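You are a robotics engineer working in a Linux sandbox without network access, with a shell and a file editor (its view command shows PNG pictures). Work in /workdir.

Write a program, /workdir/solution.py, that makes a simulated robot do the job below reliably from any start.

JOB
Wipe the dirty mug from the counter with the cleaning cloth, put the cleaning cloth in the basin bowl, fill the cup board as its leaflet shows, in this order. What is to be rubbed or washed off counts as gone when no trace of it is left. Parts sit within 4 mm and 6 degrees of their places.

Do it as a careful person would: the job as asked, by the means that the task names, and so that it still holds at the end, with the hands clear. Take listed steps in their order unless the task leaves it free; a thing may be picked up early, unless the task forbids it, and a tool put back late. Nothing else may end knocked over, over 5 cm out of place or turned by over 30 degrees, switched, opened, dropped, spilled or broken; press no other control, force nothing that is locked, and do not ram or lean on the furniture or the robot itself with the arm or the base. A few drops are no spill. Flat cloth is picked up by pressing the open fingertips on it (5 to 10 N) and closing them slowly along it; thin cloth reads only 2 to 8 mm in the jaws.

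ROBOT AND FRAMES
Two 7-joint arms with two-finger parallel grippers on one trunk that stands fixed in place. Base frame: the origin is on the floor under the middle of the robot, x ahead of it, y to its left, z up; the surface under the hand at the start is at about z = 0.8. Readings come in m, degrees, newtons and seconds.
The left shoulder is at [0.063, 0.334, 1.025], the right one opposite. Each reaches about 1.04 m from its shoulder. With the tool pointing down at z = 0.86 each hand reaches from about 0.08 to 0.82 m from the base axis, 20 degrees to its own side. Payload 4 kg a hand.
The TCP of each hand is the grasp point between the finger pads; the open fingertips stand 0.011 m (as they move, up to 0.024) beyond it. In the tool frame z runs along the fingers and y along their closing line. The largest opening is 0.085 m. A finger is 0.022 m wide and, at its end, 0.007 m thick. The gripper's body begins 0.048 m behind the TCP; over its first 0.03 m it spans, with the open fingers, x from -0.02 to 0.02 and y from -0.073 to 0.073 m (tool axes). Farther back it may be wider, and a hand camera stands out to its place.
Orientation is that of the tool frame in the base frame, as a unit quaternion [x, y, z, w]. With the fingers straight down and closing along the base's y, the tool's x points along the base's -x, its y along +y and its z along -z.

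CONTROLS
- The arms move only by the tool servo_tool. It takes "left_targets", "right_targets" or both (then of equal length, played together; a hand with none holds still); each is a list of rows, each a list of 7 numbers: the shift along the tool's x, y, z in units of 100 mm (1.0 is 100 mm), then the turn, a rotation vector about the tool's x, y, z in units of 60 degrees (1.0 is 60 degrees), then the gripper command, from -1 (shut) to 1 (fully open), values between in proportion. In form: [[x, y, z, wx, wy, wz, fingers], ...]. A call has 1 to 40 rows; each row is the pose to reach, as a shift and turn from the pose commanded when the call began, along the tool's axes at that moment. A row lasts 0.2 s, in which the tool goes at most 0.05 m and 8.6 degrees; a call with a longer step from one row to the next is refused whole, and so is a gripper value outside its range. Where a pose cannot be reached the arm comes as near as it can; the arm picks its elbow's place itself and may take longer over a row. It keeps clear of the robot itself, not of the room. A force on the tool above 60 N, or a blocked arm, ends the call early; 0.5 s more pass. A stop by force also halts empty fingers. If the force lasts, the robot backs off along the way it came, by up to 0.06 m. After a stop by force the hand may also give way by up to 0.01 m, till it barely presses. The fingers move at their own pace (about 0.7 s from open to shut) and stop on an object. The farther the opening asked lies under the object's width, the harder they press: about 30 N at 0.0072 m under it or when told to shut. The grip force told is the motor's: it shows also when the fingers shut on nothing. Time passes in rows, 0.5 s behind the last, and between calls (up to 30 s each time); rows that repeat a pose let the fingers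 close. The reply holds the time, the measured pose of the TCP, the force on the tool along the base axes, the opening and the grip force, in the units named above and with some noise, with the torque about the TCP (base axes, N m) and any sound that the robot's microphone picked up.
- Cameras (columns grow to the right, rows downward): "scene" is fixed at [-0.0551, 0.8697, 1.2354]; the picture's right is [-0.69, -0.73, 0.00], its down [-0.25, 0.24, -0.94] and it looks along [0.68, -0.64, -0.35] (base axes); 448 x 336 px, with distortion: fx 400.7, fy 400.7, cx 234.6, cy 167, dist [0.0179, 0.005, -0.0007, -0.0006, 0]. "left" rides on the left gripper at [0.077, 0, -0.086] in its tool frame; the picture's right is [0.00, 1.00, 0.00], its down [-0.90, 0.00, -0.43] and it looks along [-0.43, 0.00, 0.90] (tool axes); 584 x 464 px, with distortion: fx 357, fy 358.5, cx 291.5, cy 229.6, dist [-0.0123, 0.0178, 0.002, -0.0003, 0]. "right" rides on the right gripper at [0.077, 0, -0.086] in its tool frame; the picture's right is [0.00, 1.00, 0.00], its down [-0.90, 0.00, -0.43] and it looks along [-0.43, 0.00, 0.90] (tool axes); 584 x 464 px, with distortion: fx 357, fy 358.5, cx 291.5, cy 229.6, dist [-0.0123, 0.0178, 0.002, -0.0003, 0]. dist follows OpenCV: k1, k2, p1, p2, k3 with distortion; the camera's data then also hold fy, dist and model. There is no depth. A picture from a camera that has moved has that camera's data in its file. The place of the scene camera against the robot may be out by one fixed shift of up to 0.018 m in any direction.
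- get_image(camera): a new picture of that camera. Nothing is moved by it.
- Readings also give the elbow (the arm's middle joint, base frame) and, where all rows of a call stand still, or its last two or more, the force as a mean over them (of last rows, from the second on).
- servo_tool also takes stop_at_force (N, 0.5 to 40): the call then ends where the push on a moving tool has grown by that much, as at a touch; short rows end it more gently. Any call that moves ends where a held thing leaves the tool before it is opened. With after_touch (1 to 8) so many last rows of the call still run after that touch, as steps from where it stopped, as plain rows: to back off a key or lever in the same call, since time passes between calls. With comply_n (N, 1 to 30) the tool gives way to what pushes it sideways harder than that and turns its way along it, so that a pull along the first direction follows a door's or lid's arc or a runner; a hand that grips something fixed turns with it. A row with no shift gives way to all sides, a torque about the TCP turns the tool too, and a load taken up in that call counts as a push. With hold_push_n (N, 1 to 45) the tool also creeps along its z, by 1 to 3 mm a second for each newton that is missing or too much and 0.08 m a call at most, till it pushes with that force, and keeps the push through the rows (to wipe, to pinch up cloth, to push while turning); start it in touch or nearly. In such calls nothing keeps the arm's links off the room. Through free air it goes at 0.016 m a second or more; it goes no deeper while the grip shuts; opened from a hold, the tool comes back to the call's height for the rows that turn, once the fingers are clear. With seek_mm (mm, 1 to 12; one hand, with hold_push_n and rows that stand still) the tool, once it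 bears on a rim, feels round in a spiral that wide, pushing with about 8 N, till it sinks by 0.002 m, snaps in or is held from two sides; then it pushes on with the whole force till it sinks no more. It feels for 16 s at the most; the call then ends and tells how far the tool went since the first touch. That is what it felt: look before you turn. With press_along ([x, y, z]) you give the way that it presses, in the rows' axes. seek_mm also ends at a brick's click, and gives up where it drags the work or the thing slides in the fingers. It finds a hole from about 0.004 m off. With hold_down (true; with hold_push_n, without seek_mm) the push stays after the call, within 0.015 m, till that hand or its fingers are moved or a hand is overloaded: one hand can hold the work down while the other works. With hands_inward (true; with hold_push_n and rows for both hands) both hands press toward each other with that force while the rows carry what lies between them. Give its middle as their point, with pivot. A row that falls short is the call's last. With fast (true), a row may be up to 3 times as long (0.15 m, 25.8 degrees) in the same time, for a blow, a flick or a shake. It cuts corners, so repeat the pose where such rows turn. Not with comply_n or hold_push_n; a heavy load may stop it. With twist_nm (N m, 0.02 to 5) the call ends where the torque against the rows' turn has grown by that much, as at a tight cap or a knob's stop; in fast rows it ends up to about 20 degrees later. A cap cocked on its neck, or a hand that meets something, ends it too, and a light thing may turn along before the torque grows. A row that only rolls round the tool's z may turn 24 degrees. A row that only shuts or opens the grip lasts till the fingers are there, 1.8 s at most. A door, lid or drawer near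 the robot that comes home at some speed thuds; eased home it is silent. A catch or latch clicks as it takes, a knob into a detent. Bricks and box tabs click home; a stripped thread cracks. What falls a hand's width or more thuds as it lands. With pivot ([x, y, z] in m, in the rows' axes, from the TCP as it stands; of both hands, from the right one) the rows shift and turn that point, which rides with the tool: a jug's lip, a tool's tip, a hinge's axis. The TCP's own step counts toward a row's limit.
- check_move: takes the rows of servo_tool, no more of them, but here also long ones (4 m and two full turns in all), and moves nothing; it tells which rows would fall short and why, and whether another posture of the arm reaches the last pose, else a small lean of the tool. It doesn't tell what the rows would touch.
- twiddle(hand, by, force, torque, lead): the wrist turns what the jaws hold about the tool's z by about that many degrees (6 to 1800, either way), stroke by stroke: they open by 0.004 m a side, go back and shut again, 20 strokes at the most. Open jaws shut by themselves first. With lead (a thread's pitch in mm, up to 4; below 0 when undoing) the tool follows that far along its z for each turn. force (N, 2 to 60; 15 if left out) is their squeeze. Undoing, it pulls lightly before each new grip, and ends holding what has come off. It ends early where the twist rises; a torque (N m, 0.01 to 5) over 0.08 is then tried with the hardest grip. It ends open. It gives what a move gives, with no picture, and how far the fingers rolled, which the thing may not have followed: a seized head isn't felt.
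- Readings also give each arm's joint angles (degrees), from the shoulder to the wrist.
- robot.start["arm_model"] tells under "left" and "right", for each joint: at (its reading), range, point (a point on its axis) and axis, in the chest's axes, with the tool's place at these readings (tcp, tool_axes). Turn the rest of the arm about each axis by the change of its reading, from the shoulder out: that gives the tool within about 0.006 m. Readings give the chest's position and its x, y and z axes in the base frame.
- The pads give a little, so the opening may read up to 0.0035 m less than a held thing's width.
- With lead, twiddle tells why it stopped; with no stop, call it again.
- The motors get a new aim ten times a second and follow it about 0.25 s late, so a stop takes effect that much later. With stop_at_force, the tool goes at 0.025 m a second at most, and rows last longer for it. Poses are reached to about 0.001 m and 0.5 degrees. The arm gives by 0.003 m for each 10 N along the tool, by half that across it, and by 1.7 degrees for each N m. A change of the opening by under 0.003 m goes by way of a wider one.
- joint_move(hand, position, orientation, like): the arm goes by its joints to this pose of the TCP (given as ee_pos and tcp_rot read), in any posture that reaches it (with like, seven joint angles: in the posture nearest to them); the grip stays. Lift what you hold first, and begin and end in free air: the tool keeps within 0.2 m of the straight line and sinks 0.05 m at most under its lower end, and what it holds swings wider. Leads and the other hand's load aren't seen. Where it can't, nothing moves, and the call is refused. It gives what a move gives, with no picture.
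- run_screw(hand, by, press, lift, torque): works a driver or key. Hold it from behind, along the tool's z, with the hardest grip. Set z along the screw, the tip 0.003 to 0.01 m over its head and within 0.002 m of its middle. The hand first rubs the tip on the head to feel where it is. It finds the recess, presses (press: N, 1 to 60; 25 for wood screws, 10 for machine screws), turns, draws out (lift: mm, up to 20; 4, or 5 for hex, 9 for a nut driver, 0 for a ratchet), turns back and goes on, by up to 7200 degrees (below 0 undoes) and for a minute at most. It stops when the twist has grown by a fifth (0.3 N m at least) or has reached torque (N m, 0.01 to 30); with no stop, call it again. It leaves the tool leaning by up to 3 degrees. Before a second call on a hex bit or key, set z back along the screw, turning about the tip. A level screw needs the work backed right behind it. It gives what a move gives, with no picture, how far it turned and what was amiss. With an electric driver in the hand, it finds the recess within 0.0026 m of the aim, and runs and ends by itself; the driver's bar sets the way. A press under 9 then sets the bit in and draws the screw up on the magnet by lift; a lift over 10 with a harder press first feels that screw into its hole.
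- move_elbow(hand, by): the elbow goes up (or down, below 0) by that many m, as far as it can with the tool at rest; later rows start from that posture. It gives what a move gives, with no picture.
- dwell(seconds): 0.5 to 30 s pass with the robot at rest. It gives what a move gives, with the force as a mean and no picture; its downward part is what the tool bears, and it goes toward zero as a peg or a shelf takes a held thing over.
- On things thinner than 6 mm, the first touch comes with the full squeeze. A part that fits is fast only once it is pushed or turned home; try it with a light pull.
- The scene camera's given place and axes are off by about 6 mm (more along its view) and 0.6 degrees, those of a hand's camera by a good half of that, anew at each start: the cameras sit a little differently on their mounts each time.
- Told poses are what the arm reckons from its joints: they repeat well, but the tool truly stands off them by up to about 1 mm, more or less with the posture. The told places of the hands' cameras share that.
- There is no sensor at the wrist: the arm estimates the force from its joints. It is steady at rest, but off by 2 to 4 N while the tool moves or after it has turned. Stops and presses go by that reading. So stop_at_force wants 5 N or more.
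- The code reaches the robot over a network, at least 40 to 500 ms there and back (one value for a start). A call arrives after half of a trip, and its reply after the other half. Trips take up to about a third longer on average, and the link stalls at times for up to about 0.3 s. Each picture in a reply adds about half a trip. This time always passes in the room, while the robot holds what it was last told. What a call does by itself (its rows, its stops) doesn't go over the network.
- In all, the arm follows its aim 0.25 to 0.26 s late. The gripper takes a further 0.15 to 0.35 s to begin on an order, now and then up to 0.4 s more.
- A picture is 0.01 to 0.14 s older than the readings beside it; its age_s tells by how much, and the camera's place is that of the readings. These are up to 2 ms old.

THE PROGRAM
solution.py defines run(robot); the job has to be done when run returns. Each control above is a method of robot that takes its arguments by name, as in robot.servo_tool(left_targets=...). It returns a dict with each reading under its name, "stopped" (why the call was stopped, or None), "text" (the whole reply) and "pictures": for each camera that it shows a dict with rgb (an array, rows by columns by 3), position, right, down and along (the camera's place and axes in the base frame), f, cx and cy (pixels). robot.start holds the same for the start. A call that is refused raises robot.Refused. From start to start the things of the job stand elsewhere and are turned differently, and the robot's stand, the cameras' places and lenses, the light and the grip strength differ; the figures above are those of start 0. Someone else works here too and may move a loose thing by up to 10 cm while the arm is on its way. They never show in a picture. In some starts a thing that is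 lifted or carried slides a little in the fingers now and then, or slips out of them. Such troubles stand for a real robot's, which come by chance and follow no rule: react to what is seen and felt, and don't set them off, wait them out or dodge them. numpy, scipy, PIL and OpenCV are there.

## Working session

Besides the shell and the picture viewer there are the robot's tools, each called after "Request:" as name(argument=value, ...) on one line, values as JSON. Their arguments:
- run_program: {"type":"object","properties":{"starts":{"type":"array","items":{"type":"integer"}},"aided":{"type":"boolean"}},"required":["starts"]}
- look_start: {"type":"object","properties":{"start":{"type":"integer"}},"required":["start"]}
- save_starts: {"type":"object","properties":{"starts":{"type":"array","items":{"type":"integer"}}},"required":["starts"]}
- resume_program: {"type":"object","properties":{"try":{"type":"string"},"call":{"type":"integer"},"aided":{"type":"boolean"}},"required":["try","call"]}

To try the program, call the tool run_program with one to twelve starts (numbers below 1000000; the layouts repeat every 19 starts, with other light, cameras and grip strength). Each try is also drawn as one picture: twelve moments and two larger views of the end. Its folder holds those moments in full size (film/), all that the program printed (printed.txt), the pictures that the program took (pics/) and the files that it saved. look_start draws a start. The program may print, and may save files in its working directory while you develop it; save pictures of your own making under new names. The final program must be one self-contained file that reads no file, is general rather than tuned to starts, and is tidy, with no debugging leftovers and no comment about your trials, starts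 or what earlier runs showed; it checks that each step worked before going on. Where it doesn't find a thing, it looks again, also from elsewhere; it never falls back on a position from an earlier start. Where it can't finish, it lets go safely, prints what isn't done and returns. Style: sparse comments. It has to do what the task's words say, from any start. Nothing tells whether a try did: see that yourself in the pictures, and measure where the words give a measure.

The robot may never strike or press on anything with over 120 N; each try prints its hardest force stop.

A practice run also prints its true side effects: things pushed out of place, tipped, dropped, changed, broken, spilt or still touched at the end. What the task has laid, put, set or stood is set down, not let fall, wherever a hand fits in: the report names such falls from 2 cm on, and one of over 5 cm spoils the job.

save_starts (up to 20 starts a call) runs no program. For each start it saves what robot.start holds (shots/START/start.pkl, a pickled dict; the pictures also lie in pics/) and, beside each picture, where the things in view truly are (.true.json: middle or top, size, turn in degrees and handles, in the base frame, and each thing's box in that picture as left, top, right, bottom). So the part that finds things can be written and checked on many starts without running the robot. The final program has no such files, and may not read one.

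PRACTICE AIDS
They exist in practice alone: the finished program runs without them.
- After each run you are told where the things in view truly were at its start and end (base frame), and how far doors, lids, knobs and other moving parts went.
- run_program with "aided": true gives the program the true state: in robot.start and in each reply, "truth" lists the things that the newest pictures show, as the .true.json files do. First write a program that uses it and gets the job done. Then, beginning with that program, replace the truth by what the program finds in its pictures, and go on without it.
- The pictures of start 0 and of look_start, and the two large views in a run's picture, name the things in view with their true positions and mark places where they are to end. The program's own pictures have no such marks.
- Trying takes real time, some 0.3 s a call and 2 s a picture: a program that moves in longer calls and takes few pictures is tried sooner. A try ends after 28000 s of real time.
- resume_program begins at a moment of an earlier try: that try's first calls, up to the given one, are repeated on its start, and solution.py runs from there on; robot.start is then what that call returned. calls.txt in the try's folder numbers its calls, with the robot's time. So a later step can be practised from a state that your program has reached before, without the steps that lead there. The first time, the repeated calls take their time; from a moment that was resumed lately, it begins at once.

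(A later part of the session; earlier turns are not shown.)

```bash
cd /workdir && ls . dev runs | head -120
```

```text
.:
dev
pics
runs
shots
solution.py
start0

dev:
aided.py
base.py
collect.py
data.py
fake.py
kin.py
lib.py
logger.py
mont.py
p1_motion.py
p2_plan.py
p3_vision.py
vis0.py

runs:
002_start1
003_start0
004_start16
005_start16
006_start1
006_start14
006_start3
006_start4
007_start16
008_start111
008_start130
008_start149
008_start16
008_start35
008_start54
008_start73
008_start92
009_start1
009_start13
009_start14
009_start3
009_start4
009_start6
009_start7
009_start9
010_start16
010_start19
010_start21
010_start24
010_start27
010_start29
010_start30
010_start31
010_start33
010_start34
010_start36
010_start37
```

```bash
cd /workdir && cat dev/p1_motion.py dev/p2_plan.py
```

```text
"""Wipe the dirty mug, lay the cloth in the basin and fill the cup board.

A pose is [x, y, z, yaw, tilt, cant]: the TCP, the bearing of the hand's camera side, the lean of
the fingers toward that side and their lean along the closing line.
"""
from dataclasses import dataclass, replace
from functools import cached_property

import cv2
import numpy as np
from scipy import ndimage
from scipy.optimize import least_squares
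from scipy.spatial.transform import Rotation

COUNTER = 0.8
UP = np.array([0.0, 0.0, 1.0])
OPEN = 0.085
FINGERTIP = 0.024
WRIST, UPPER_ARM, FOREARM = 0.31, 0.421, 0.314
LENS, LENS_TILT = np.array([0.077, 0.0, -0.086]), 25.5


class Failed(Exception):
    pass


def wrap(angle):
    return (angle + 180.0) % 360.0 - 180.0


def heading(angle):
    angle = np.radians(angle)
    return np.stack([np.cos(angle), np.sin(angle), np.zeros_like(angle)], -1)


def bearing(vector):
    return np.degrees(np.arctan2(vector[..., 1], vector[..., 0]))


def length(vector):
    return np.linalg.norm(vector, axis=-1)


def apart(a, b):
    return length(np.asarray(a)[..., :2] - np.asarray(b)[..., :2])


def pose_at(point, yaw, tilt=0.0, cant=0.0):
    return np.array([*point, yaw, tilt, cant], float)


def shifted(pose, shift):
    out = np.array(pose, float)
    out[..., :3] += shift
    return out


def at_height(pose, z):
    out = np.array(pose, float)
    out[..., 2] = z
    return out


def axes(pose):
    angles = pose[..., [3, 5, 4]] * [1, 1, -1]
    return Rotation.from_euler("ZXY", angles, degrees=True).as_matrix() * [1, -1, -1]


def lens_at(point, yaw, tilt):
    pose = pose_at(point, yaw, tilt)
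    return shifted(pose, -axes(pose) @ LENS)


def between(a, b, step, turn=8.2):
    count = int(np.ceil(max(length((b - a)[:3]) / step, length((b - a)[3:]) / turn, 1)))
    return np.linspace(a, b, count + 1)[1:]


class Hand:
    def __init__(self, robot, name):
        self.robot, self.name, self.reply = robot, name, robot.start
        self.side = 1 if name == "left" else -1
        shoulder = robot.start["arm_model"][name]["point"][1]
        self.shoulder = robot.start["chest position"] + shoulder @ np.array(robot.start["chest axes"])
        self.aim = self.measured()
        self.opening = OPEN
        self.mount = np.zeros(6)

    def read(self, key):
        return np.array(self.reply[f"{self.name}_{key}"], float)

    @property
    def gap(self):
        return float(self.read("finger_gap"))

    def measured(self):
        turned = Rotation.from_quat(self.read("tcp_rot")).as_matrix() * [1, -1, -1]
        yaw, cant, tilt = Rotation.from_matrix(turned).as_euler("ZXY", degrees=True)
        return self.unwound(pose_at(self.read("ee_pos"), yaw, -tilt, cant))

    def outward(self, point):
        return bearing(np.asarray(point)[..., :2] - self.shoulder[:2])

    def unwound(self, pose):
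        """The same pose with its yaw within half a turn of the arm's own bearing."""
        out, ahead = np.array(pose, float), self.outward(pose)
        out[..., 3] = ahead + wrap(out[..., 3] - ahead)
        return out

    def strain(self, pose):
        """0 for an easy pose, up to a few near the arm's limits, infinite beyond them."""
        fingers = axes(pose)[..., 2]
        wrist = pose[..., :3] - WRIST * fingers - self.shoulder
        span, ahead = length(wrist), bearing(wrist)
        bend = np.arccos(np.clip((span ** 2 + FOREARM ** 2 - UPPER_ARM ** 2) / (2 * span * FOREARM), -1, 1))
        slope = (np.arcsin(wrist[..., 2] / span) - bend)[..., None]
        forearm = heading(ahead) * np.cos(slope) + UP * np.sin(slope)
        flex = np.degrees(np.arccos(np.clip((forearm * fingers).sum(-1), -1, 1)))
        twist = np.abs(wrap(pose[..., 3] - ahead))
        parts = np.maximum([(span - 0.66) / 0.062, (0.33 - span) / 0.065, (flex - 100) / 14, (twist - 90) / 65], 0)
        return np.where(parts.max(0) > 1, np.inf, (parts ** 2).sum(0))

    def path(self, ways, step=0.045, turn=8.2):
        """Poses with their openings; a way is a pose to go to or, as a number, an opening from there on."""
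        pose, opening, path = self.aim, self.opening, []
        for way, following in zip(ways, [*ways[1:], 0.0]):
            if np.ndim(way):
                path += [(p, opening) for p in between(pose, self.unwound(way), step, turn)]
                pose = path[-1][0]
            else:
                opening = way
                if not np.ndim(following):
                    path.append((pose, opening))
        return path

    def move(self, *ways, step=0.045, turn=8.2, **options):
        """Follows the ways and tells whether the hand got to their end."""
        path = self.path(ways, step, turn)
        while path:
            count = 1
            while count < min(40, len(path)) and length((path[count][0] - self.aim)[3:]) < 170:
                count += 1
            part, path = path[:count], path[count:]
            frame = axes(self.aim)
            rows = [[*(pose - self.aim)[:3] @ frame * 10,
                     *Rotation.from_matrix(frame.T @ axes(pose)).as_rotvec(degrees=True) / 60,
                     2 * opening / OPEN - 1] for pose, opening in part]
            self.reply = self.robot.servo_tool(**{f"{self.name}_targets": np.array(rows).tolist()}, **options)
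            goal, self.opening = part[-1]
            if not self.settle(goal, "hold_push_n" in options):
                return False
        return True

    def settle(self, goal, crept=False):
        here = self.measured()
        here[3] = goal[3] + wrap(here[3] - goal[3]) if abs(wrap(here[3] - goal[3])) < 30 else here[3]
        there = length((here - goal)[:3]) < 0.012 and length((here - goal)[3:]) < 6
        self.aim = goal if there and not crept and not self.reply["stopped"] else here
        return (there or crept) and not self.reply["stopped"]

    def grip(self, opening):
        self.move(opening)
        return self.gap

    def unfold(self, pose):
        """Goes to a pose in free air with the elbow up and the wrist in the middle of its range."""
        ahead = self.outward(pose)
        posture = [-self.side * ahead, 0, 0, 100, 0, 55, self.side * wrap(ahead - pose[3])]
        try:
            self.reply = self.robot.joint_move(
                hand=self.name, position=pose[:3].tolist(), like=[float(angle) for angle in posture],
                orientation=Rotation.from_matrix(axes(pose)).as_quat().tolist())
            return self.settle(self.unwound(pose))
        except self.robot.Refused:
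            wound = self.outward(self.aim) - self.side * self.read("joint angles")[6]
            self.aim[3] = wound + wrap(self.aim[3] - wound)
            return self.move(pose)


@dataclass(frozen=True)
class Kind:
    name: str
    radius: float
    floor: float
    height: float
    wall: float
    cant: float
    bite: float
    handle: float = 0.0


COASTER = Kind("coaster", 0.046, 0.043, 0.017, 0.0017, 0.0, 0.0105)
CREAM_MUG = Kind("cream mug", 0.0465, 0.0345, 0.088, 0.0035, -2.0, 0.03, 0.084)
GREY_MUG = Kind("grey mug", 0.0453, 0.0335, 0.087, 0.0035, -0.5, 0.03, 0.083)
CLEAR_GLASS = Kind("clear glass", 0.0373, 0.0285, 0.085, 0.0018, 4.5, 0.03)
SMOKED_GLASS = Kind("smoked glass", 0.0394, 0.0315, 0.087, 0.0018, 4.0, 0.03)
MUGS, GLASSES = (CREAM_MUG, GREY_MUG), (SMOKED_GLASS, CLEAR_GLASS)

BOARD_HALF, BOARD_TOP = np.array([0.13, 0.14]), COUNTER + 0.02
RECESSES = np.array([[-0.0675, 0.079], [0.0675, 0.079], [-0.0675, -0.056], [0.0675, -0.056]])
RECESS_RADIUS, RECESS_DEPTH, CORK, LABEL = 0.048, 0.006, 0.004, -0.0625
BASIN_MIDDLE, BASIN_HALF, BASIN_TOP = np.array([0.035, 0.0]), np.array([0.225, 0.25]), COUNTER + 0.125
PLUG, PLUG_RADIUS = np.array([0.04, 0.0, 0.003]), 0.03
PINCH_OPENING = 0.03

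# Balls in the tool frame, as x, y, z and radius.
HAND_BALLS = np.array(
    [[0, side * y, z, r] for side in (1, -1) for y, z, r in
     ((0.017, 0.012, 0.013), (0.022, -0.008, 0.014), (0.032, -0.03, 0.018), (0.047, -0.06, 0.022))]
    + [[0, 0, -z, 0.047] for z in (0.1, 0.15, 0.2, 0.25, 0.31)]
    + [[0.08, y, -0.1, 0.028] for y in (-0.015, 0.015)])


@dataclass(eq=False)
class Thing:
    kind: Kind
    at: np.ndarray
    yaw: float = 0.0

    @property
    def top(self):
        return self.at + UP * self.kind.height

    def discs(self):
        """Its outline from above, as distance along the handle and radius."""
        reach = self.kind.handle
        return [(0.0, self.kind.radius)] + [(reach - back, 0.008) for back in (0.008, 0.022) if reach]


@dataclass
class Board:
    at: np.ndarray
    yaw: float
    kinds: tuple = ()

    def point(self, spot):
        spot = np.asarray(spot, float)
        return self.at + spot[..., :1] * heading(self.yaw) + spot[..., 1:] * heading(self.yaw + 90)

    def recess(self, index):
        return self.point(RECESSES[index]) - UP * RECESS_DEPTH


class Room:
    """What stands where, and how far a hand or a carried thing keeps off it."""

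    def __init__(self):
        self.things, self.bowl, self.board = [], None, None

    def gap(self, points, across, below, skip):
        def off(aside, top):
            return np.maximum(aside - across, points[..., 2] - below - top)

        outside = np.abs(points[..., :2] - self.bowl[:2] - BASIN_MIDDLE) - BASIN_HALF + 0.05
        gaps = [off(length(np.maximum(outside, 0)) - 0.05, BASIN_TOP)]
        leaflet = self.bowl[0] - 0.03 + 0.5 * (points[..., 2] - COUNTER)
        gaps.append(off(np.maximum(leaflet - points[..., 0], self.bowl[1] + BASIN_HALF[1] - points[..., 1]), 1.1))
        for thing in self.things:
            if thing is not skip:
                gaps += [off(apart(points, thing.at + out * heading(thing.yaw)) - radius, thing.top[2])
                         for out, radius in thing.discs()]
        return np.min(gaps, axis=0)

    def hand_gap(self, poses, skip=None):
        points = poses[..., None, :3] + HAND_BALLS[:, :3] @ np.swapaxes(axes(poses), -1, -2)
        return self.gap(points, HAND_BALLS[:, 3], HAND_BALLS[:, 3], skip).min(-1)

    def thing_gap(self, thing, feet, yaws):
        return np.min([self.gap(feet + out * heading(yaws), radius, 0.0, thing)
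                       for out, radius in thing.discs()], axis=0)


def pinch_pose(kind, foot, yaw, side, tilt):
    """The pose that pinches the rim, with the thing's middle to the left (side 1) or right of the hand."""
    yaw = np.asarray(yaw, float)
    pose = np.zeros(yaw.shape + (6,))
    pose[..., 3], pose[..., 4], pose[..., 5] = yaw, tilt, side * kind.cant
    depth = kind.bite / 2
    radius = kind.radius - kind.wall / 2 - depth * np.tan(np.radians(kind.cant))
    corner = 0.011 * abs(np.sin(np.radians(tilt)))
    contact = foot + UP * (kind.height - depth + corner) - side * radius * heading(yaw + 90)
    pose[..., :3] = contact - axes(pose)[..., 2] * (FINGERTIP - depth)
    return pose


@dataclass
class Plan:
    cost: float
    side: int
    take: np.ndarray
    put: np.ndarray


def pinch_costs(room, hand, thing, foot, yaws, side, tilt):
    poses = pinch_pose(thing.kind, foot, yaws, side, tilt)
    gap = room.hand_gap(poses, thing)
    cost = hand.strain(poses) + hand.strain(shifted(poses, UP * 0.05))
    return poses, cost + np.where(gap < 0.002, np.inf, 3 * np.maximum(1 - gap / 0.025, 0) ** 2)


def plan_carry(room, hand, thing, foot, yaw, start=None):
    """The easiest rim pinch that takes a thing to a place, or None."""
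    start, kind, best = start or thing, thing.kind, None
    yaws = start.yaw + np.arange(0.0, 360.0, 7.5)
    for side in (1, -1):
        for tilt in (0, 8, 14, 20, 27):
            takes, take_cost = pinch_costs(room, hand, thing, start.at, yaws, side, tilt)
            puts, put_cost = pinch_costs(room, hand, thing, foot, yaws + yaw - start.yaw, side, tilt)
            takes, puts = hand.unwound(takes), hand.unwound(puts)
            take_cost += np.abs(takes[:, 3] - hand.outward(start.at)) / 400
            cost = take_cost[:, None] + put_cost + np.abs(takes[:, 3:4] - puts[:, 3]) / 300 + tilt / 15
            if kind.handle:
                off_handle = np.abs(wrap(yaws - side * 90 - start.yaw)) > 40
                cost[~np.diag(off_handle)] = np.inf
            i, j = np.unravel_index(cost.argmin(), cost.shape)
            if cost[i, j] < (best.cost if best else np.inf):
                best = Plan(cost[i, j], side, takes[i], puts[j])
    return best


def plan_route(room, hand, thing, start, end):
    """Poses that carry a held thing from over `start` to over `end`, as low and as straight as can be."""
    arm, twist = thing.at - start[:3], thing.yaw - start[3]
    middle = (start + end) / 2
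    detours = np.mgrid[-0.3:0.16:0.05, -0.25:0.26:0.05, 0:1].reshape(3, -1).T
    vias = [middle] + sorted((shifted(middle, d) for d in detours), key=lambda v: apart(v, start) + apart(v, end))
    for height, margin in ((0.05, 0.012), (0.05, 0.005), (0.11, 0.012), (0.135, 0.005)):
        for via in vias:
            ways = [at_height(pose, COUNTER + height - arm[2]) for pose in (start, via, end)]
            poses = np.vstack([between(ways[0], ways[1], 0.015), between(ways[1], ways[2], 0.015)])
            feet = poses[:, :3] + UP * arm[2] + length(arm[:2]) * heading(bearing(arm) + poses[:, 3] - start[3])
            gap = np.minimum(room.thing_gap(thing, feet, poses[:, 3] + twist), room.hand_gap(poses, thing))
            needed = np.minimum(margin, 0.25 * np.minimum(apart(poses, start), apart(poses, end)) - 0.002)
            if (gap > needed).all() and np.isfinite(hand.strain(poses)).all():
                return ways
    return None


def plan_look(room, hand, point, height, turn=0.0, handle=None):
    """A pose with the camera right over a point, or as nearly so as the arm allows."""
    ahead = hand.outward(point)
    options = np.array([(back, swing, tilt) for back in (0.0, -0.04, 0.04, 0.08, 0.14)
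                        for swing in range(-75, 76, 25) for tilt in (4, 11, 18, 25, 33, 42)])
    poses = np.array([lens_at(point + UP * height - back * heading(ahead), ahead + turn + swing, tilt)
                      for back, swing, tilt in options])
    cost = hand.strain(poses) + np.abs(options - [0, 0, 20]) @ [100, 1 / 120, 1 / 25]
    cost += 50 * (room.hand_gap(poses) < 0.025)
    if handle is not None:
        cost += 2 * (np.abs(np.abs(wrap(handle - poses[:, 3])) - 125) < 30)
    return poses[cost.argmin()] if cost.min() < 50 else None
```

```bash
cd /workdir && cat dev/p3_vision.py dev/lib.py dev/logger.py
```

```text
DIRECTIONS, CIRCLE = np.arange(0.0, 180.0, 10.0), np.arange(2.0, 360.0, 5.0)


def grid(middle, half, step):
    x, y = (np.arange(-n, n + 1) * step for n in np.round(np.broadcast_to(half, 2) / step))
    return middle + np.stack(np.broadcast_arrays(x[:, None], y, 0.0), -1)


def polar(middle, radii, angles=CIRCLE):
    return middle + np.asarray(radii)[:, None] * heading(angles)[:, None]


def peak(scores):
    return np.unravel_index(np.argmax(scores), np.shape(scores))


def tones(rgb):
    """Brightness and warmth, on a scale on which the grain is about even."""
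    red, green, blue = np.moveaxis(np.log(rgb + 20), -1, 0)
    return np.stack([(red + green + blue) / 3, (red - blue) / 3], -1)


def seat(picture, mount):
    """The true place and axes of a camera that sits on its hand a little otherwise than it is told to."""
    told = np.array([picture[key] for key in ("right", "down", "along")], float)
    return picture["position"] + mount[:3] @ told, Rotation.from_rotvec(mount[3:]).as_matrix() @ told


def take_view(hand):
    pose, half = hand.measured(), hand.gap / 2
    tip = FINGERTIP - 7 * half ** 2
    finger = [(half - 0.004, tip + 0.002), (half + 0.012, tip + 0.002),
              (half - 0.004, tip - 0.06), (half + 0.036, tip - 0.06)]
    knuckle = [(half + 0.03, tip - 0.04), (0.08, -0.06), (0.01, -0.06), (half, tip - 0.04)]
    parts = np.array([[[x, side * y, z] for y, z in part for x in (-0.014, 0.014)]
                      for part in (finger, knuckle) for side in (1, -1)])
    picture = hand.robot.get_image(camera=hand.name)["pictures"][hand.name]
    return View(picture, hand.mount, pose[:3] + parts @ axes(pose).T)


class View:
    """A hand camera's picture, to be read at points of the room."""

    def __init__(self, picture, mount, fingers):
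        self.picture, self.mount, self.fingers = picture, mount, fingers
        self.lens, self.frame = seat(picture, mount)
        self.rgb = np.asarray(picture["rgb"], np.float32)
        self.clear = np.ones(self.rgb.shape[:2], np.float32)
        for part in fingers:
            self.hide(part)
        self.past_fingers = self.clear.copy()

    def project(self, points):
        picture, local = self.picture, (points - self.lens) @ self.frame.T
        x, y = np.moveaxis(local[..., :2] / np.maximum(local[..., 2:], 0.01), -1, 0)
        k1, k2, p1, p2, k3 = picture["dist"]
        square = np.minimum(x * x + y * y, 1.5)
        stretch = 1 + square * (k1 + square * (k2 + square * k3)) + 2 * (p1 * y + p2 * x)
        return np.stack([picture["f"] * (x * stretch + p2 * square) + picture["cx"],
                         picture["fy"] * (y * stretch + p1 * square) + picture["cy"]], -1)

    def read(self, image, points):
        return cv2.remap(image, self.project(points).astype(np.float32), None, cv2.INTER_LINEAR)

    def colours(self, points):
        return self.read(self.rgb, points)

    def sees(self, points):
        return self.read(self.clear, points) > 0.999

    def hide(self, points):
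        cv2.fillConvexPoly(self.clear, cv2.convexHull(self.project(points).reshape(-1, 2).astype(np.int32)), 0)

    @cached_property
    def plan_view(self):
        """The points, one metre under the lens, of the picture that it would take looking straight down."""
        step = 1 / self.picture["f"]
        points = grid(self.lens - UP, 1.3, 10 * step)
        seen = points[self.sees(points)]
        return grid((seen.min(0) + seen.max(0)) / 2, np.ptp(seen[:, :2], axis=0) / 2 + 10 * step, step)

    @cached_property
    def edges(self):
        """For each direction, how clearly a sharp edge lies across it, from 0 to 1 whatever its contrast."""
        seen = ndimage.binary_erosion(self.read(self.past_fingers, self.plan_view) > 0.999, iterations=6)
        image, spots, energy = tones(self.colours(self.plan_view)), grid(np.zeros(3), 11, 1.0), []
        for angle in DIRECTIONS:
            across, along = spots @ heading(angle), spots @ heading(angle + 90)
            slope = cv2.filter2D(image, -1, across * np.exp(-0.5 * (across / 1.2) ** 2 - 0.5 * (along / 5) ** 2))
            energy.append(slope[..., 0] ** 2 + slope[..., 1] ** 2)
        around = np.array([cv2.GaussianBlur(layer * seen, (0, 0), 5) for layer in energy])
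        energy = np.array(energy)
        clutter = np.roll(energy, len(energy) // 2, 0) + np.median(energy[::3, seen]) + 1e-9
        return seen * np.maximum(energy - 0.8 * around, 0) / (energy + 4 * clutter)

    def in_plan(self, points):
        slopes = (points - self.lens)[..., :2] / (self.lens - points)[..., 2:]
        return (self.lens[:2] + slopes - self.plan_view[0, 0, :2]) * self.picture["f"]

    def edge_at(self, points, normals):
        layers = np.broadcast_to(np.round(normals / 10) % len(DIRECTIONS), points.shape[:-1])
        return ndimage.map_coordinates(self.edges, [layers, *np.moveaxis(self.in_plan(points), -1, 0)], order=1)

    def rings(self, middles, radii):
        """For a level ring round each point: the mean edge on it, and the share of it that is in sight."""
        scale = self.picture["f"] / (self.lens[2] - middles[0, 0, 2])
        shifts = np.round(polar(0, radii)[..., :2] * scale).astype(int)
        reach, (rows, columns) = np.abs(shifts).max(), self.edges.shape[1:]
        clear = np.pad(self.read(self.clear, self.plan_view), reach)
        edges = np.pad(self.edges, ((0, 0), (reach, reach), (reach, reach))) * clear
        total = np.zeros((2, rows, columns), np.float32)
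        for angle, spots in zip(CIRCLE, shifts + reach):
            windows = [np.s_[i:i + rows, j:j + columns] for i, j in spots]
            layer = edges[round(angle / 10) % len(DIRECTIONS)]
            total[0] += np.maximum(layer[windows[0]], layer[windows[-1]])
            total[1] += clear[windows[0]]
        where = self.in_plan(middles)[..., ::-1].astype(np.float32)
        return np.array([cv2.remap(part, where, None, cv2.INTER_CUBIC) for part in total]) / len(CIRCLE)


def ring_scores(views, middles, *radii):
    edge, sight = sum(view.rings(middles, radii) for view in views)
    return edge / np.maximum(sight, 0.75)


def vessel_scores(views, kind, feet):
    rim = ring_scores(views, feet + UP * kind.height, kind.radius, kind.radius - kind.wall)
    return 0.65 * rim + 0.35 * ring_scores(views, feet + UP * CORK, kind.floor)


def find_bowl(view, near, within):
    """The middle of the basin's floor, from the round plug in it."""
    spots = grid(near + PLUG, within, 0.001)
    scores = ring_scores([view], spots, PLUG_RADIUS)
    return spots[peak(scores)] - PLUG, scores.max()


def board_outline():
    """Points on the edges of the board and its recesses, with the directions across these edges."""
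    spots = [middle + RECESS_RADIUS * heading(CIRCLE[::2])[:, :2] for middle in RECESSES]
    normals = [CIRCLE[::2]] * len(RECESSES)
    for angle in (0.0, 90.0, 180.0, 270.0):
        spots.append((heading(angle) + np.linspace(-0.9, 0.9, 36)[:, None] * heading(angle + 90))[:, :2] * BOARD_HALF)
        normals.append(np.full(36, angle))
    return np.vstack(spots), np.hstack(normals)


def board_edges(view, board, within):
    """The clearest edge near each point of the outline, and how clear it is."""
    spots, normals = board_outline()
    offsets = np.linspace(-within, within, 41)
    points = polar(board.point(spots)[:, None], offsets, normals + board.yaw)
    edges = view.edge_at(points, normals[:, None] + board.yaw) * (1 - 0.5 * (offsets / within) ** 2)
    return points[np.arange(len(points)), edges.argmax(1)], edges.max(1)


def fit_board(views, board, within, calibrate=False):
    """The board's pose that fits the views best and, if asked for, how the camera sits on the hand."""
    spots, normals = board_outline()
    slack = np.array([0.003] * 3 + [0.005] * 3)
    sightings = [board_edges(view, board, within) for view in views]

    def unpack(values):
        mount = values[3:] * slack if calibrate else views[0].mount
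        return Board(np.array([*values[:2], BOARD_TOP]), values[2]), mount

    def errors(values):
        guess, mount = unpack(values)
        out = [values[3:]]
        for view, (points, clarity) in zip(views, sightings):
            lens, frame = seat(view.picture, mount)
            rays = (points - view.lens) @ view.frame.T @ frame
            hits = lens + rays * (BOARD_TOP - lens[2]) / rays[:, 2:]
            off = ((hits - guess.point(spots)) * heading(normals + guess.yaw)).sum(1)
            out.append(clarity * (clarity > 0.3) * off / 0.0003)
        return np.hstack(out)

    start = [*board.at[:2], board.yaw, *(views[0].mount / slack if calibrate else [])]
    return unpack(least_squares(errors, start, loss="soft_l1").x)


def calibrate_on_board(views, board):
    for within in (0.011, 0.004, 0.002):
        board, mount = fit_board(views, board, within, calibrate=True)
        views = [View(view.picture, mount, view.fingers) for view in views]
    return board, mount


def find_board(view, near, within):
    """The recesses make a square; the labels tell which way round it lies."""
    step, spots = 0.002, grid(near, within + 0.1, 0.002)
    rings = ndimage.maximum_filter(ring_scores([view], spots, RECESS_RADIUS), 2)
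    square, yaws = RECESSES - RECESSES.mean(0), np.arange(0.0, 90.0)
    scores = np.array([sum(ndimage.shift(rings, -corner[:2] / step, order=0)
                           for corner in Board(np.zeros(3), yaw).point(square)) for yaw in yaws]) / 4
    turn, *spot = peak(scores)
    boards = [Board(Board(spots[tuple(spot)], yaw).point(-RECESSES.mean(0)), wrap(yaw))
              for yaw in yaws[turn] + np.arange(0, 360, 90)]
    labels = RECESSES[:, None] + np.linspace([-0.045, LABEL], [0.045, LABEL], 60)
    lettering = [np.abs(np.diff(tones(view.colours(board.point(labels))), axis=1)).mean() for board in boards]
    board = boards[np.argmax(lettering)]
    for reach in (0.005, 0.002):
        board = fit_board([view], board, reach)[0]
    return board, scores.max()
import sys; sys.path.insert(0,'/workdir/dev')
from data import *
for _f in ('p1_motion','p2_plan','p3_vision'): exec(open(f'/workdir/dev/{_f}.py').read())
np.set_printoptions(precision=4, suppress=True, linewidth=200)
class _R:
    def __init__(s, r): s.r = r
    def get_image(s, camera): return s.r
def view(p, mount=None):
    h = Hand.__new__(Hand); h.robot=_R(p['reply']); h.reply=p['last']; h.name=p['hand']; h.side=1 if h.name=='left' else -1
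    h.shoulder=np.array([0.063,0.334*h.side,1.025]); h.mount=np.zeros(6) if mount is None else mount
    v = take_view(h); v.hand = h; return v
def conv(t):
    k = {'steel coaster': COASTER, 'clear glass': CLEAR_GLASS, 'smoked glass': SMOKED_GLASS}.get(t['name'])
    if t['name'] == 'mug': k = GREY_MUG if t['size'][1] < 0.091 else CREAM_MUG
    if k is None: return None
    c = np.array(t['centre'])-UP*k.height/2
    if k.handle: c -= 0.019*heading(t['yaw'])
    th = Thing(k, c, t['yaw']); th.tilt = t['tilt']
    return th
def things(p): return [c for c in map(conv, p['truth']) if c]
def named(p, name):
    for t in p['truth']:
        if t['name']==name: return t


_run = run
def run(robot):
    import pickle, time
    log = [('start', {}, robot.start)]
    class Spy:
        start, Refused = robot.start, robot.Refused
        def __getattr__(self, name):
            def call(**kw):
                r = getattr(robot, name)(**kw)
                log.append((name, kw, r))
                if name == 'get_image':
                    print(f"#{len(log)-1} pic {kw['camera']}"); return r
                for h in ('left', 'right'):
                    if h+'_targets' in kw or kw.get('hand') == h:
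                        extra = [x[:150] for x in r['text'].split('\n') if not x.startswith(('t:', 'left_', 'right_', 'chest', 'left joints', 'right joints'))]
                        print(f"#{len(log)-1} t{r['t']:.1f}", h[0], r[h+'_ee_pos'], 'F', r[h+'_wrist_force'], 'gap', r[h+'_finger_gap'], r[h+'_grip_force'], 'q', [round(x) for x in r[h+'_joint angles']], extra or '')
                return r
            return call
    t0 = time.time()
    globals()['LOG'] = log
    try:
        _run(Spy())
    finally:
        pickle.dump(log, open('log.pkl', 'wb'))
        print('wall', round(time.time()-t0), ' '*2500+'.')
```

```bash
cd /workdir && cat dev/aided.py dev/collect.py dev/fake.py
```

```text
def run(robot):
    np.set_printoptions(precision=4, suppress=True, linewidth=200)
    room = Room(); L, R = Hand(robot, 'left'), Hand(robot, 'right')
    def conv(t):
        k = {'steel coaster': COASTER, 'clear glass': CLEAR_GLASS, 'smoked glass': SMOKED_GLASS}.get(t['name'])
        if t['name'] == 'mug': k = GREY_MUG if t['size'][1] < 0.091 else CREAM_MUG
        if k is None: return None
        c = np.array(t['centre'])-UP*k.height/2
        if k.handle: c -= 0.019*heading(t['yaw'])
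        th = Thing(k, c, t['yaw']); th.tilt = t['tilt']
        return th
    def board(tr):
        for t in tr:
            if t['name'] == 'cup board': room.board = Board(np.array([*t['centre'][:2], BOARD_TOP]), t['yaw'])
            if t['name'] == 'basin bowl': room.bowl = np.array(t['top'])
    def shot(hand, tag, thing=None):
        r = robot.get_image(camera=hand.name); r['tag'] = tag; r['aim'] = hand.aim
        board(r['truth'])
        seen = [c for c in map(conv, r['truth']) if c]
        if thing is not None:
            same = [c for c in seen if c.kind == thing.kind]
            if not same: print('NOT SEEN', thing.kind.name); return thing
            c = min(same, key=lambda c: apart(c.at, hand.aim))
            print('   ', tag, c.kind.name, c.at, c.yaw, 'tilt', c.tilt)
            return c
        return seen
    def travel(hand, goal, *more):
        z = max(min(hand.aim[2], goal[2]), 0.9)
        while z < 1.1:
            a, b = at_height(hand.aim, max(z, hand.aim[2])), hand.unwound(at_height(goal, max(z, goal[2])))
            if room.hand_gap(between(a, b, 0.02)).min() > 0.012: break
            z += 0.02
        ways = ([a] if a[2] > hand.aim[2] else [])+[*more, b, goal]
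        if not hand.move(*ways): print('NOT THERE', goal, hand.aim)
    def look(hand, thing, tag):
        best = None
        for up in (0.17, 0.2, 0.24):
            for tilt in (10, 18, 25, 33, 42):
                for dy in (0, -30, 30, -60, 60):
                    p = lens_at(thing.top+UP*up, hand.outward(thing.at)+dy, tilt)
                    c = hand.strain(p)+abs(tilt-20)/30+abs(dy)/200+up*20+(9 if room.hand_gap(p) < 0.025 else 0)
                    if thing.kind.handle and 100 < abs(wrap(thing.yaw-p[3])) < 150: c += 2
                    if best is None or c < best[0]: best = c, p
        travel(hand, best[1], OPEN)
        c = shot(hand, tag, thing); thing.at, thing.yaw = c.at, c.yaw
    def carry(hand, thing, foot, yaw):
        look(hand, thing, 'before')
        if not thing.kind.handle: yaw = thing.yaw
        plan = plan_carry(room, hand, thing, foot, yaw)
        print('PLAN', hand.name, thing.kind.name, plan)
        if plan is None: return False
        route = plan_route(room, hand, thing, plan.take, plan.put)
        if route is None: print('NO ROUTE'); return False
        travel(hand, shifted(plan.take, UP*(thing.kind.bite+0.015)), PINCH_OPENING)
        if thing.kind is COASTER and not hasattr(carry, 'felt'):
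            carry.felt = 1
            hand.move(shifted(plan.take, -UP*0.01), step=0.001, stop_at_force=5); print('FELT', hand.aim-plan.take)
        hand.move(plan.take, step=0.006, stop_at_force=8)
        hand.grip(0.0)
        shot(hand, 'pinched', thing)
        if not hand.move(route[0], step=0.015) or not hand.move(*route[1:], step=0.035): print('CARRY STOPPED')
        shot(hand, 'held', thing)
        hand.move(shifted(plan.put, UP*0.008), step=0.01)
        hand.move(shifted(plan.put, -UP*0.006), step=0.001, stop_at_force=5); print('DOWN', hand.aim-plan.put)
        hand.grip(0.024)
        hand.move(shifted(plan.put, UP*0.045), step=0.02)
        thing.at, thing.yaw = foot, yaw
        look(hand, thing, 'after')
        print('RESULT', thing.kind.name, ((thing.at-foot)*1000).round(1), wrap(thing.yaw-yaw))
        return True
    def park(hand): travel(hand, pose_at([0.38, hand.side*0.52, 1.08], hand.side*20, 10))
    board(robot.start['truth'])
    seen = [c for c in map(conv, robot.start['truth']) if c]
    R.unfold(lens_at([0.46, -0.46, 1.24], 0, 12)); seen += shot(R, 'survey')
    for p, t in (([0.46, -0.26, 1.24], 12), ([0.68, -0.25, 1.24], 30)):
        R.move(lens_at(p, 0, t), lens_at(p, 0, t)); seen += shot(R, 'survey')
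    park(R)
    L.unfold(lens_at([0.46, 0.02, 1.24], 0, 12)); seen += shot(L, 'survey')
    for p, t in (([0.46, 0.36, 1.24], 12), ([0.62, 0.36, 1.2], 25)):
        L.move(lens_at(p, 0, t), lens_at(p, 0, t)); seen += shot(L, 'survey')
    for c in seen[::-1]:
        if not any(t.kind == c.kind and (c.kind is not COASTER or apart(t.at, c.at) < 0.08) for t in room.things): room.things.append(c)
    cup = {t.kind: t for t in room.things}
    def see_board():
        b = room.board
        travel(L, lens_at([min(b.at[0]-0.02, 0.70), b.at[1], BOARD_TOP+0.3], 0, 22), OPEN); shot(L, 'board')
        print('BOARD', room.board)
    see_board()
    b = room.board
    need = room.bowl[1]+0.259-b.point(RECESSES[1]+[0.083, 0])[1]
    if need > 0:
        shift = np.array([-0.004, need, 0]); print('SHIFT', shift)
        if int(b.at[0]*1000) % 2:
            p = pose_at(b.point([0, -0.056])+UP*0.021, b.yaw+90)
            travel(L, shifted(p, UP*0.01), 0.056)
            L.move(shifted(p, -UP*0.01), step=0.001, stop_at_force=5); print('FELT', L.aim-p)
            L.move(shifted(L.aim, UP*0.002)); L.grip(0.03)
            L.move(shifted(L.aim, shift), step=0.004); L.grip(0.056)
        else:
            p = pose_at(b.point([0, -0.01])+UP*0.012, b.yaw+90, 10)
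            travel(L, shifted(p, UP*0.01), OPEN)
            L.move(shifted(p, -UP*0.015), step=0.001, stop_at_force=18); print('FELT', L.aim-p)
            L.move(shifted(L.aim, shift), step=0.004, hold_push_n=20)
        L.move(shifted(L.aim, UP*0.04))
        see_board()
    b = room.board
    order = sorted(range(4), key=lambda i: -b.recess(i)[0])
    for c, i in zip(sorted([t for t in room.things if t.kind is COASTER], key=lambda t: -t.at[1]), order):
        carry(L, c, b.recess(i), 0)
    spot = cup[CREAM_MUG].at.copy()
    for k, i in ((CREAM_MUG, 0), (GREY_MUG, 1), (SMOKED_GLASS, 3), (CLEAR_GLASS, 2)):
        t = cup[k]; goal = room.board.recess(i)+UP*CORK
        plan = plan_carry(room, L, t, goal, room.board.yaw)
        if plan is None or plan.cost > 5:
            opts = []
            for y in (np.arange(0, 360, 30.) if k.handle else [t.yaw]):
                p2 = plan_carry(room, L, t, goal, room.board.yaw, Thing(k, spot, y))
                for h in (L, R):
                    p1 = p2 and plan_carry(room, h, t, spot, y)
                    if p1: opts.append((p1.cost+p2.cost, y, h.name))
            _, y, h = min(opts)
            if h == 'right': park(L)
            carry(L if h == 'left' else R, t, spot, y)
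            if h == 'right': park(R)
        carry(L, t, goal, room.board.yaw)
    see_board()
    park(L)


def run(robot):
    room = Room(); L, R = Hand(robot, 'left'), Hand(robot, 'right')
    def shot(hand, tag):
        r = robot.get_image(camera=hand.name); r['tag'] = tag
        for t in r['truth']:
            if t['name'] == 'cup board': room.board = Board(np.array([*t['centre'][:2], BOARD_TOP]), t['yaw'])
            if t['name'] == 'basin bowl': room.bowl = np.array(t['top'])
    def go(hand, p, tag):
        if not hand.move(p, p): print('NOT THERE', p)
        shot(hand, tag)
    R.unfold(pose_at([0.5, -0.4, 1.12], -10, 15)); L.unfold(pose_at([0.5, 0.4, 1.12], 10, 15))
    go(R, lens_at([0.72, -0.2, 1.26], 0, 33), 'basin')
    for dy in (-0.02, -0.18, -0.34, -0.5): go(R, lens_at([room.bowl[0]-0.39, room.bowl[1]+dy, 1.2], 0, 18), 'survey')
    go(R, plan_look(room, R, np.array([room.bowl[0]-0.11, room.bowl[1]-0.382, 0.82]), 0.3), 'cloth')
    for dy in (0.04, 0.26, 0.48): go(L, lens_at([room.bowl[0]-0.39, room.bowl[1]+dy, 1.2], 0, 18), 'survey')
    go(L, lens_at([room.bowl[0]-0.22, room.bowl[1]+0.36, 1.22], 0, 25), 'survey')
    for turn, h in ((-65, 0.3), (0, 0.22), (65, 0.3)): go(L, plan_look(room, L, room.board.at, h, turn), 'board')
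    go(L, lens_at([room.bowl[0]-0.15, room.bowl[1]+0.17, 1.17], -20, 38), 'basin')
"""kinematic stand-in for dry runs of the aided program"""
import sys, json, glob, pickle, runpy, os, numpy as np
from scipy.spatial.transform import Rotation as Rot
class Fake:
    class Refused(Exception): pass
    def __init__(s, n):
        s.start = pickle.load(open(f'/workdir/shots/{n}/start.pkl','rb')); s.start['pictures'] = {}
        T = {}
        for f in glob.glob(f'/workdir/shots/{n}/pics/*.true.json'):
            for t in json.load(open(f))['things']: T[t['name'], tuple(t.get('centre', ()))] = t
        s.T = s.start['truth'] = list(T.values()); s.s = dict(s.start); s.s['text'] = ''; s.held = {}
    def get_image(s, camera): return dict(s.s, truth=s.T)
    def joint_move(s, hand, position, orientation, like):
        s.s[hand+'_ee_pos'] = position; s.s[hand+'_tcp_rot'] = orientation; s.s['t'] += 6; return dict(s.s)
    def servo_tool(s, **kw):
        for h in ('left','right'):
            rows = kw.get(h+'_targets')
            if not rows: continue
            a = np.array([[0]*7]+rows); assert len(rows) <= 40 and np.abs(a[:,6]).max() <= 1
            r = Rot.from_rotvec(a[:,3:6]*60, degrees=True); k = 3 if kw.get('fast') else 1
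            assert np.linalg.norm(np.diff(a[:,:3],axis=0),axis=1).max() <= 0.5*k and np.degrees((r[:-1].inv()*r[1:]).magnitude()).max() <= 8.6*k
            p0 = np.array(s.s[h+'_ee_pos']); R0 = Rot.from_quat(s.s[h+'_tcp_rot']); p = p0+R0.apply(a[-1,:3]/10); R = R0*r[-1]
            s.s[h+'_ee_pos'] = p.round(4).tolist(); s.s[h+'_tcp_rot'] = R.as_quat().tolist(); g = (a[-1,6]+1)*0.0425
            s.s[h+'_finger_gap'] = round(max(g, 0.002),4); s.s['t'] += 0.2*len(rows)+0.8
            t = s.held.get(h)
            if t:
                d = R*R0.inv(); t['centre'] = (p+d.apply(np.array(t['centre'])-p0)).tolist(); t['yaw'] += d.as_euler('ZXY',degrees=True)[0]
            if g > 0.01: s.held[h] = None
            elif not t: s.held[h] = min([t for t in s.T if t['name'] in ('mug','steel coaster','clear glass','smoked glass')], key=lambda t: np.linalg.norm((t['centre']-p)[:2]))
        return dict(s.s)
os.makedirs('/tmp/fake', exist_ok=True); os.chdir('/tmp/fake')
for n in sys.argv[1:]:
    print('=====', n); f = Fake(int(n)); runpy.run_path('/workdir/solution.py')['run'](f); print('TIME', round(f.s['t']))
```

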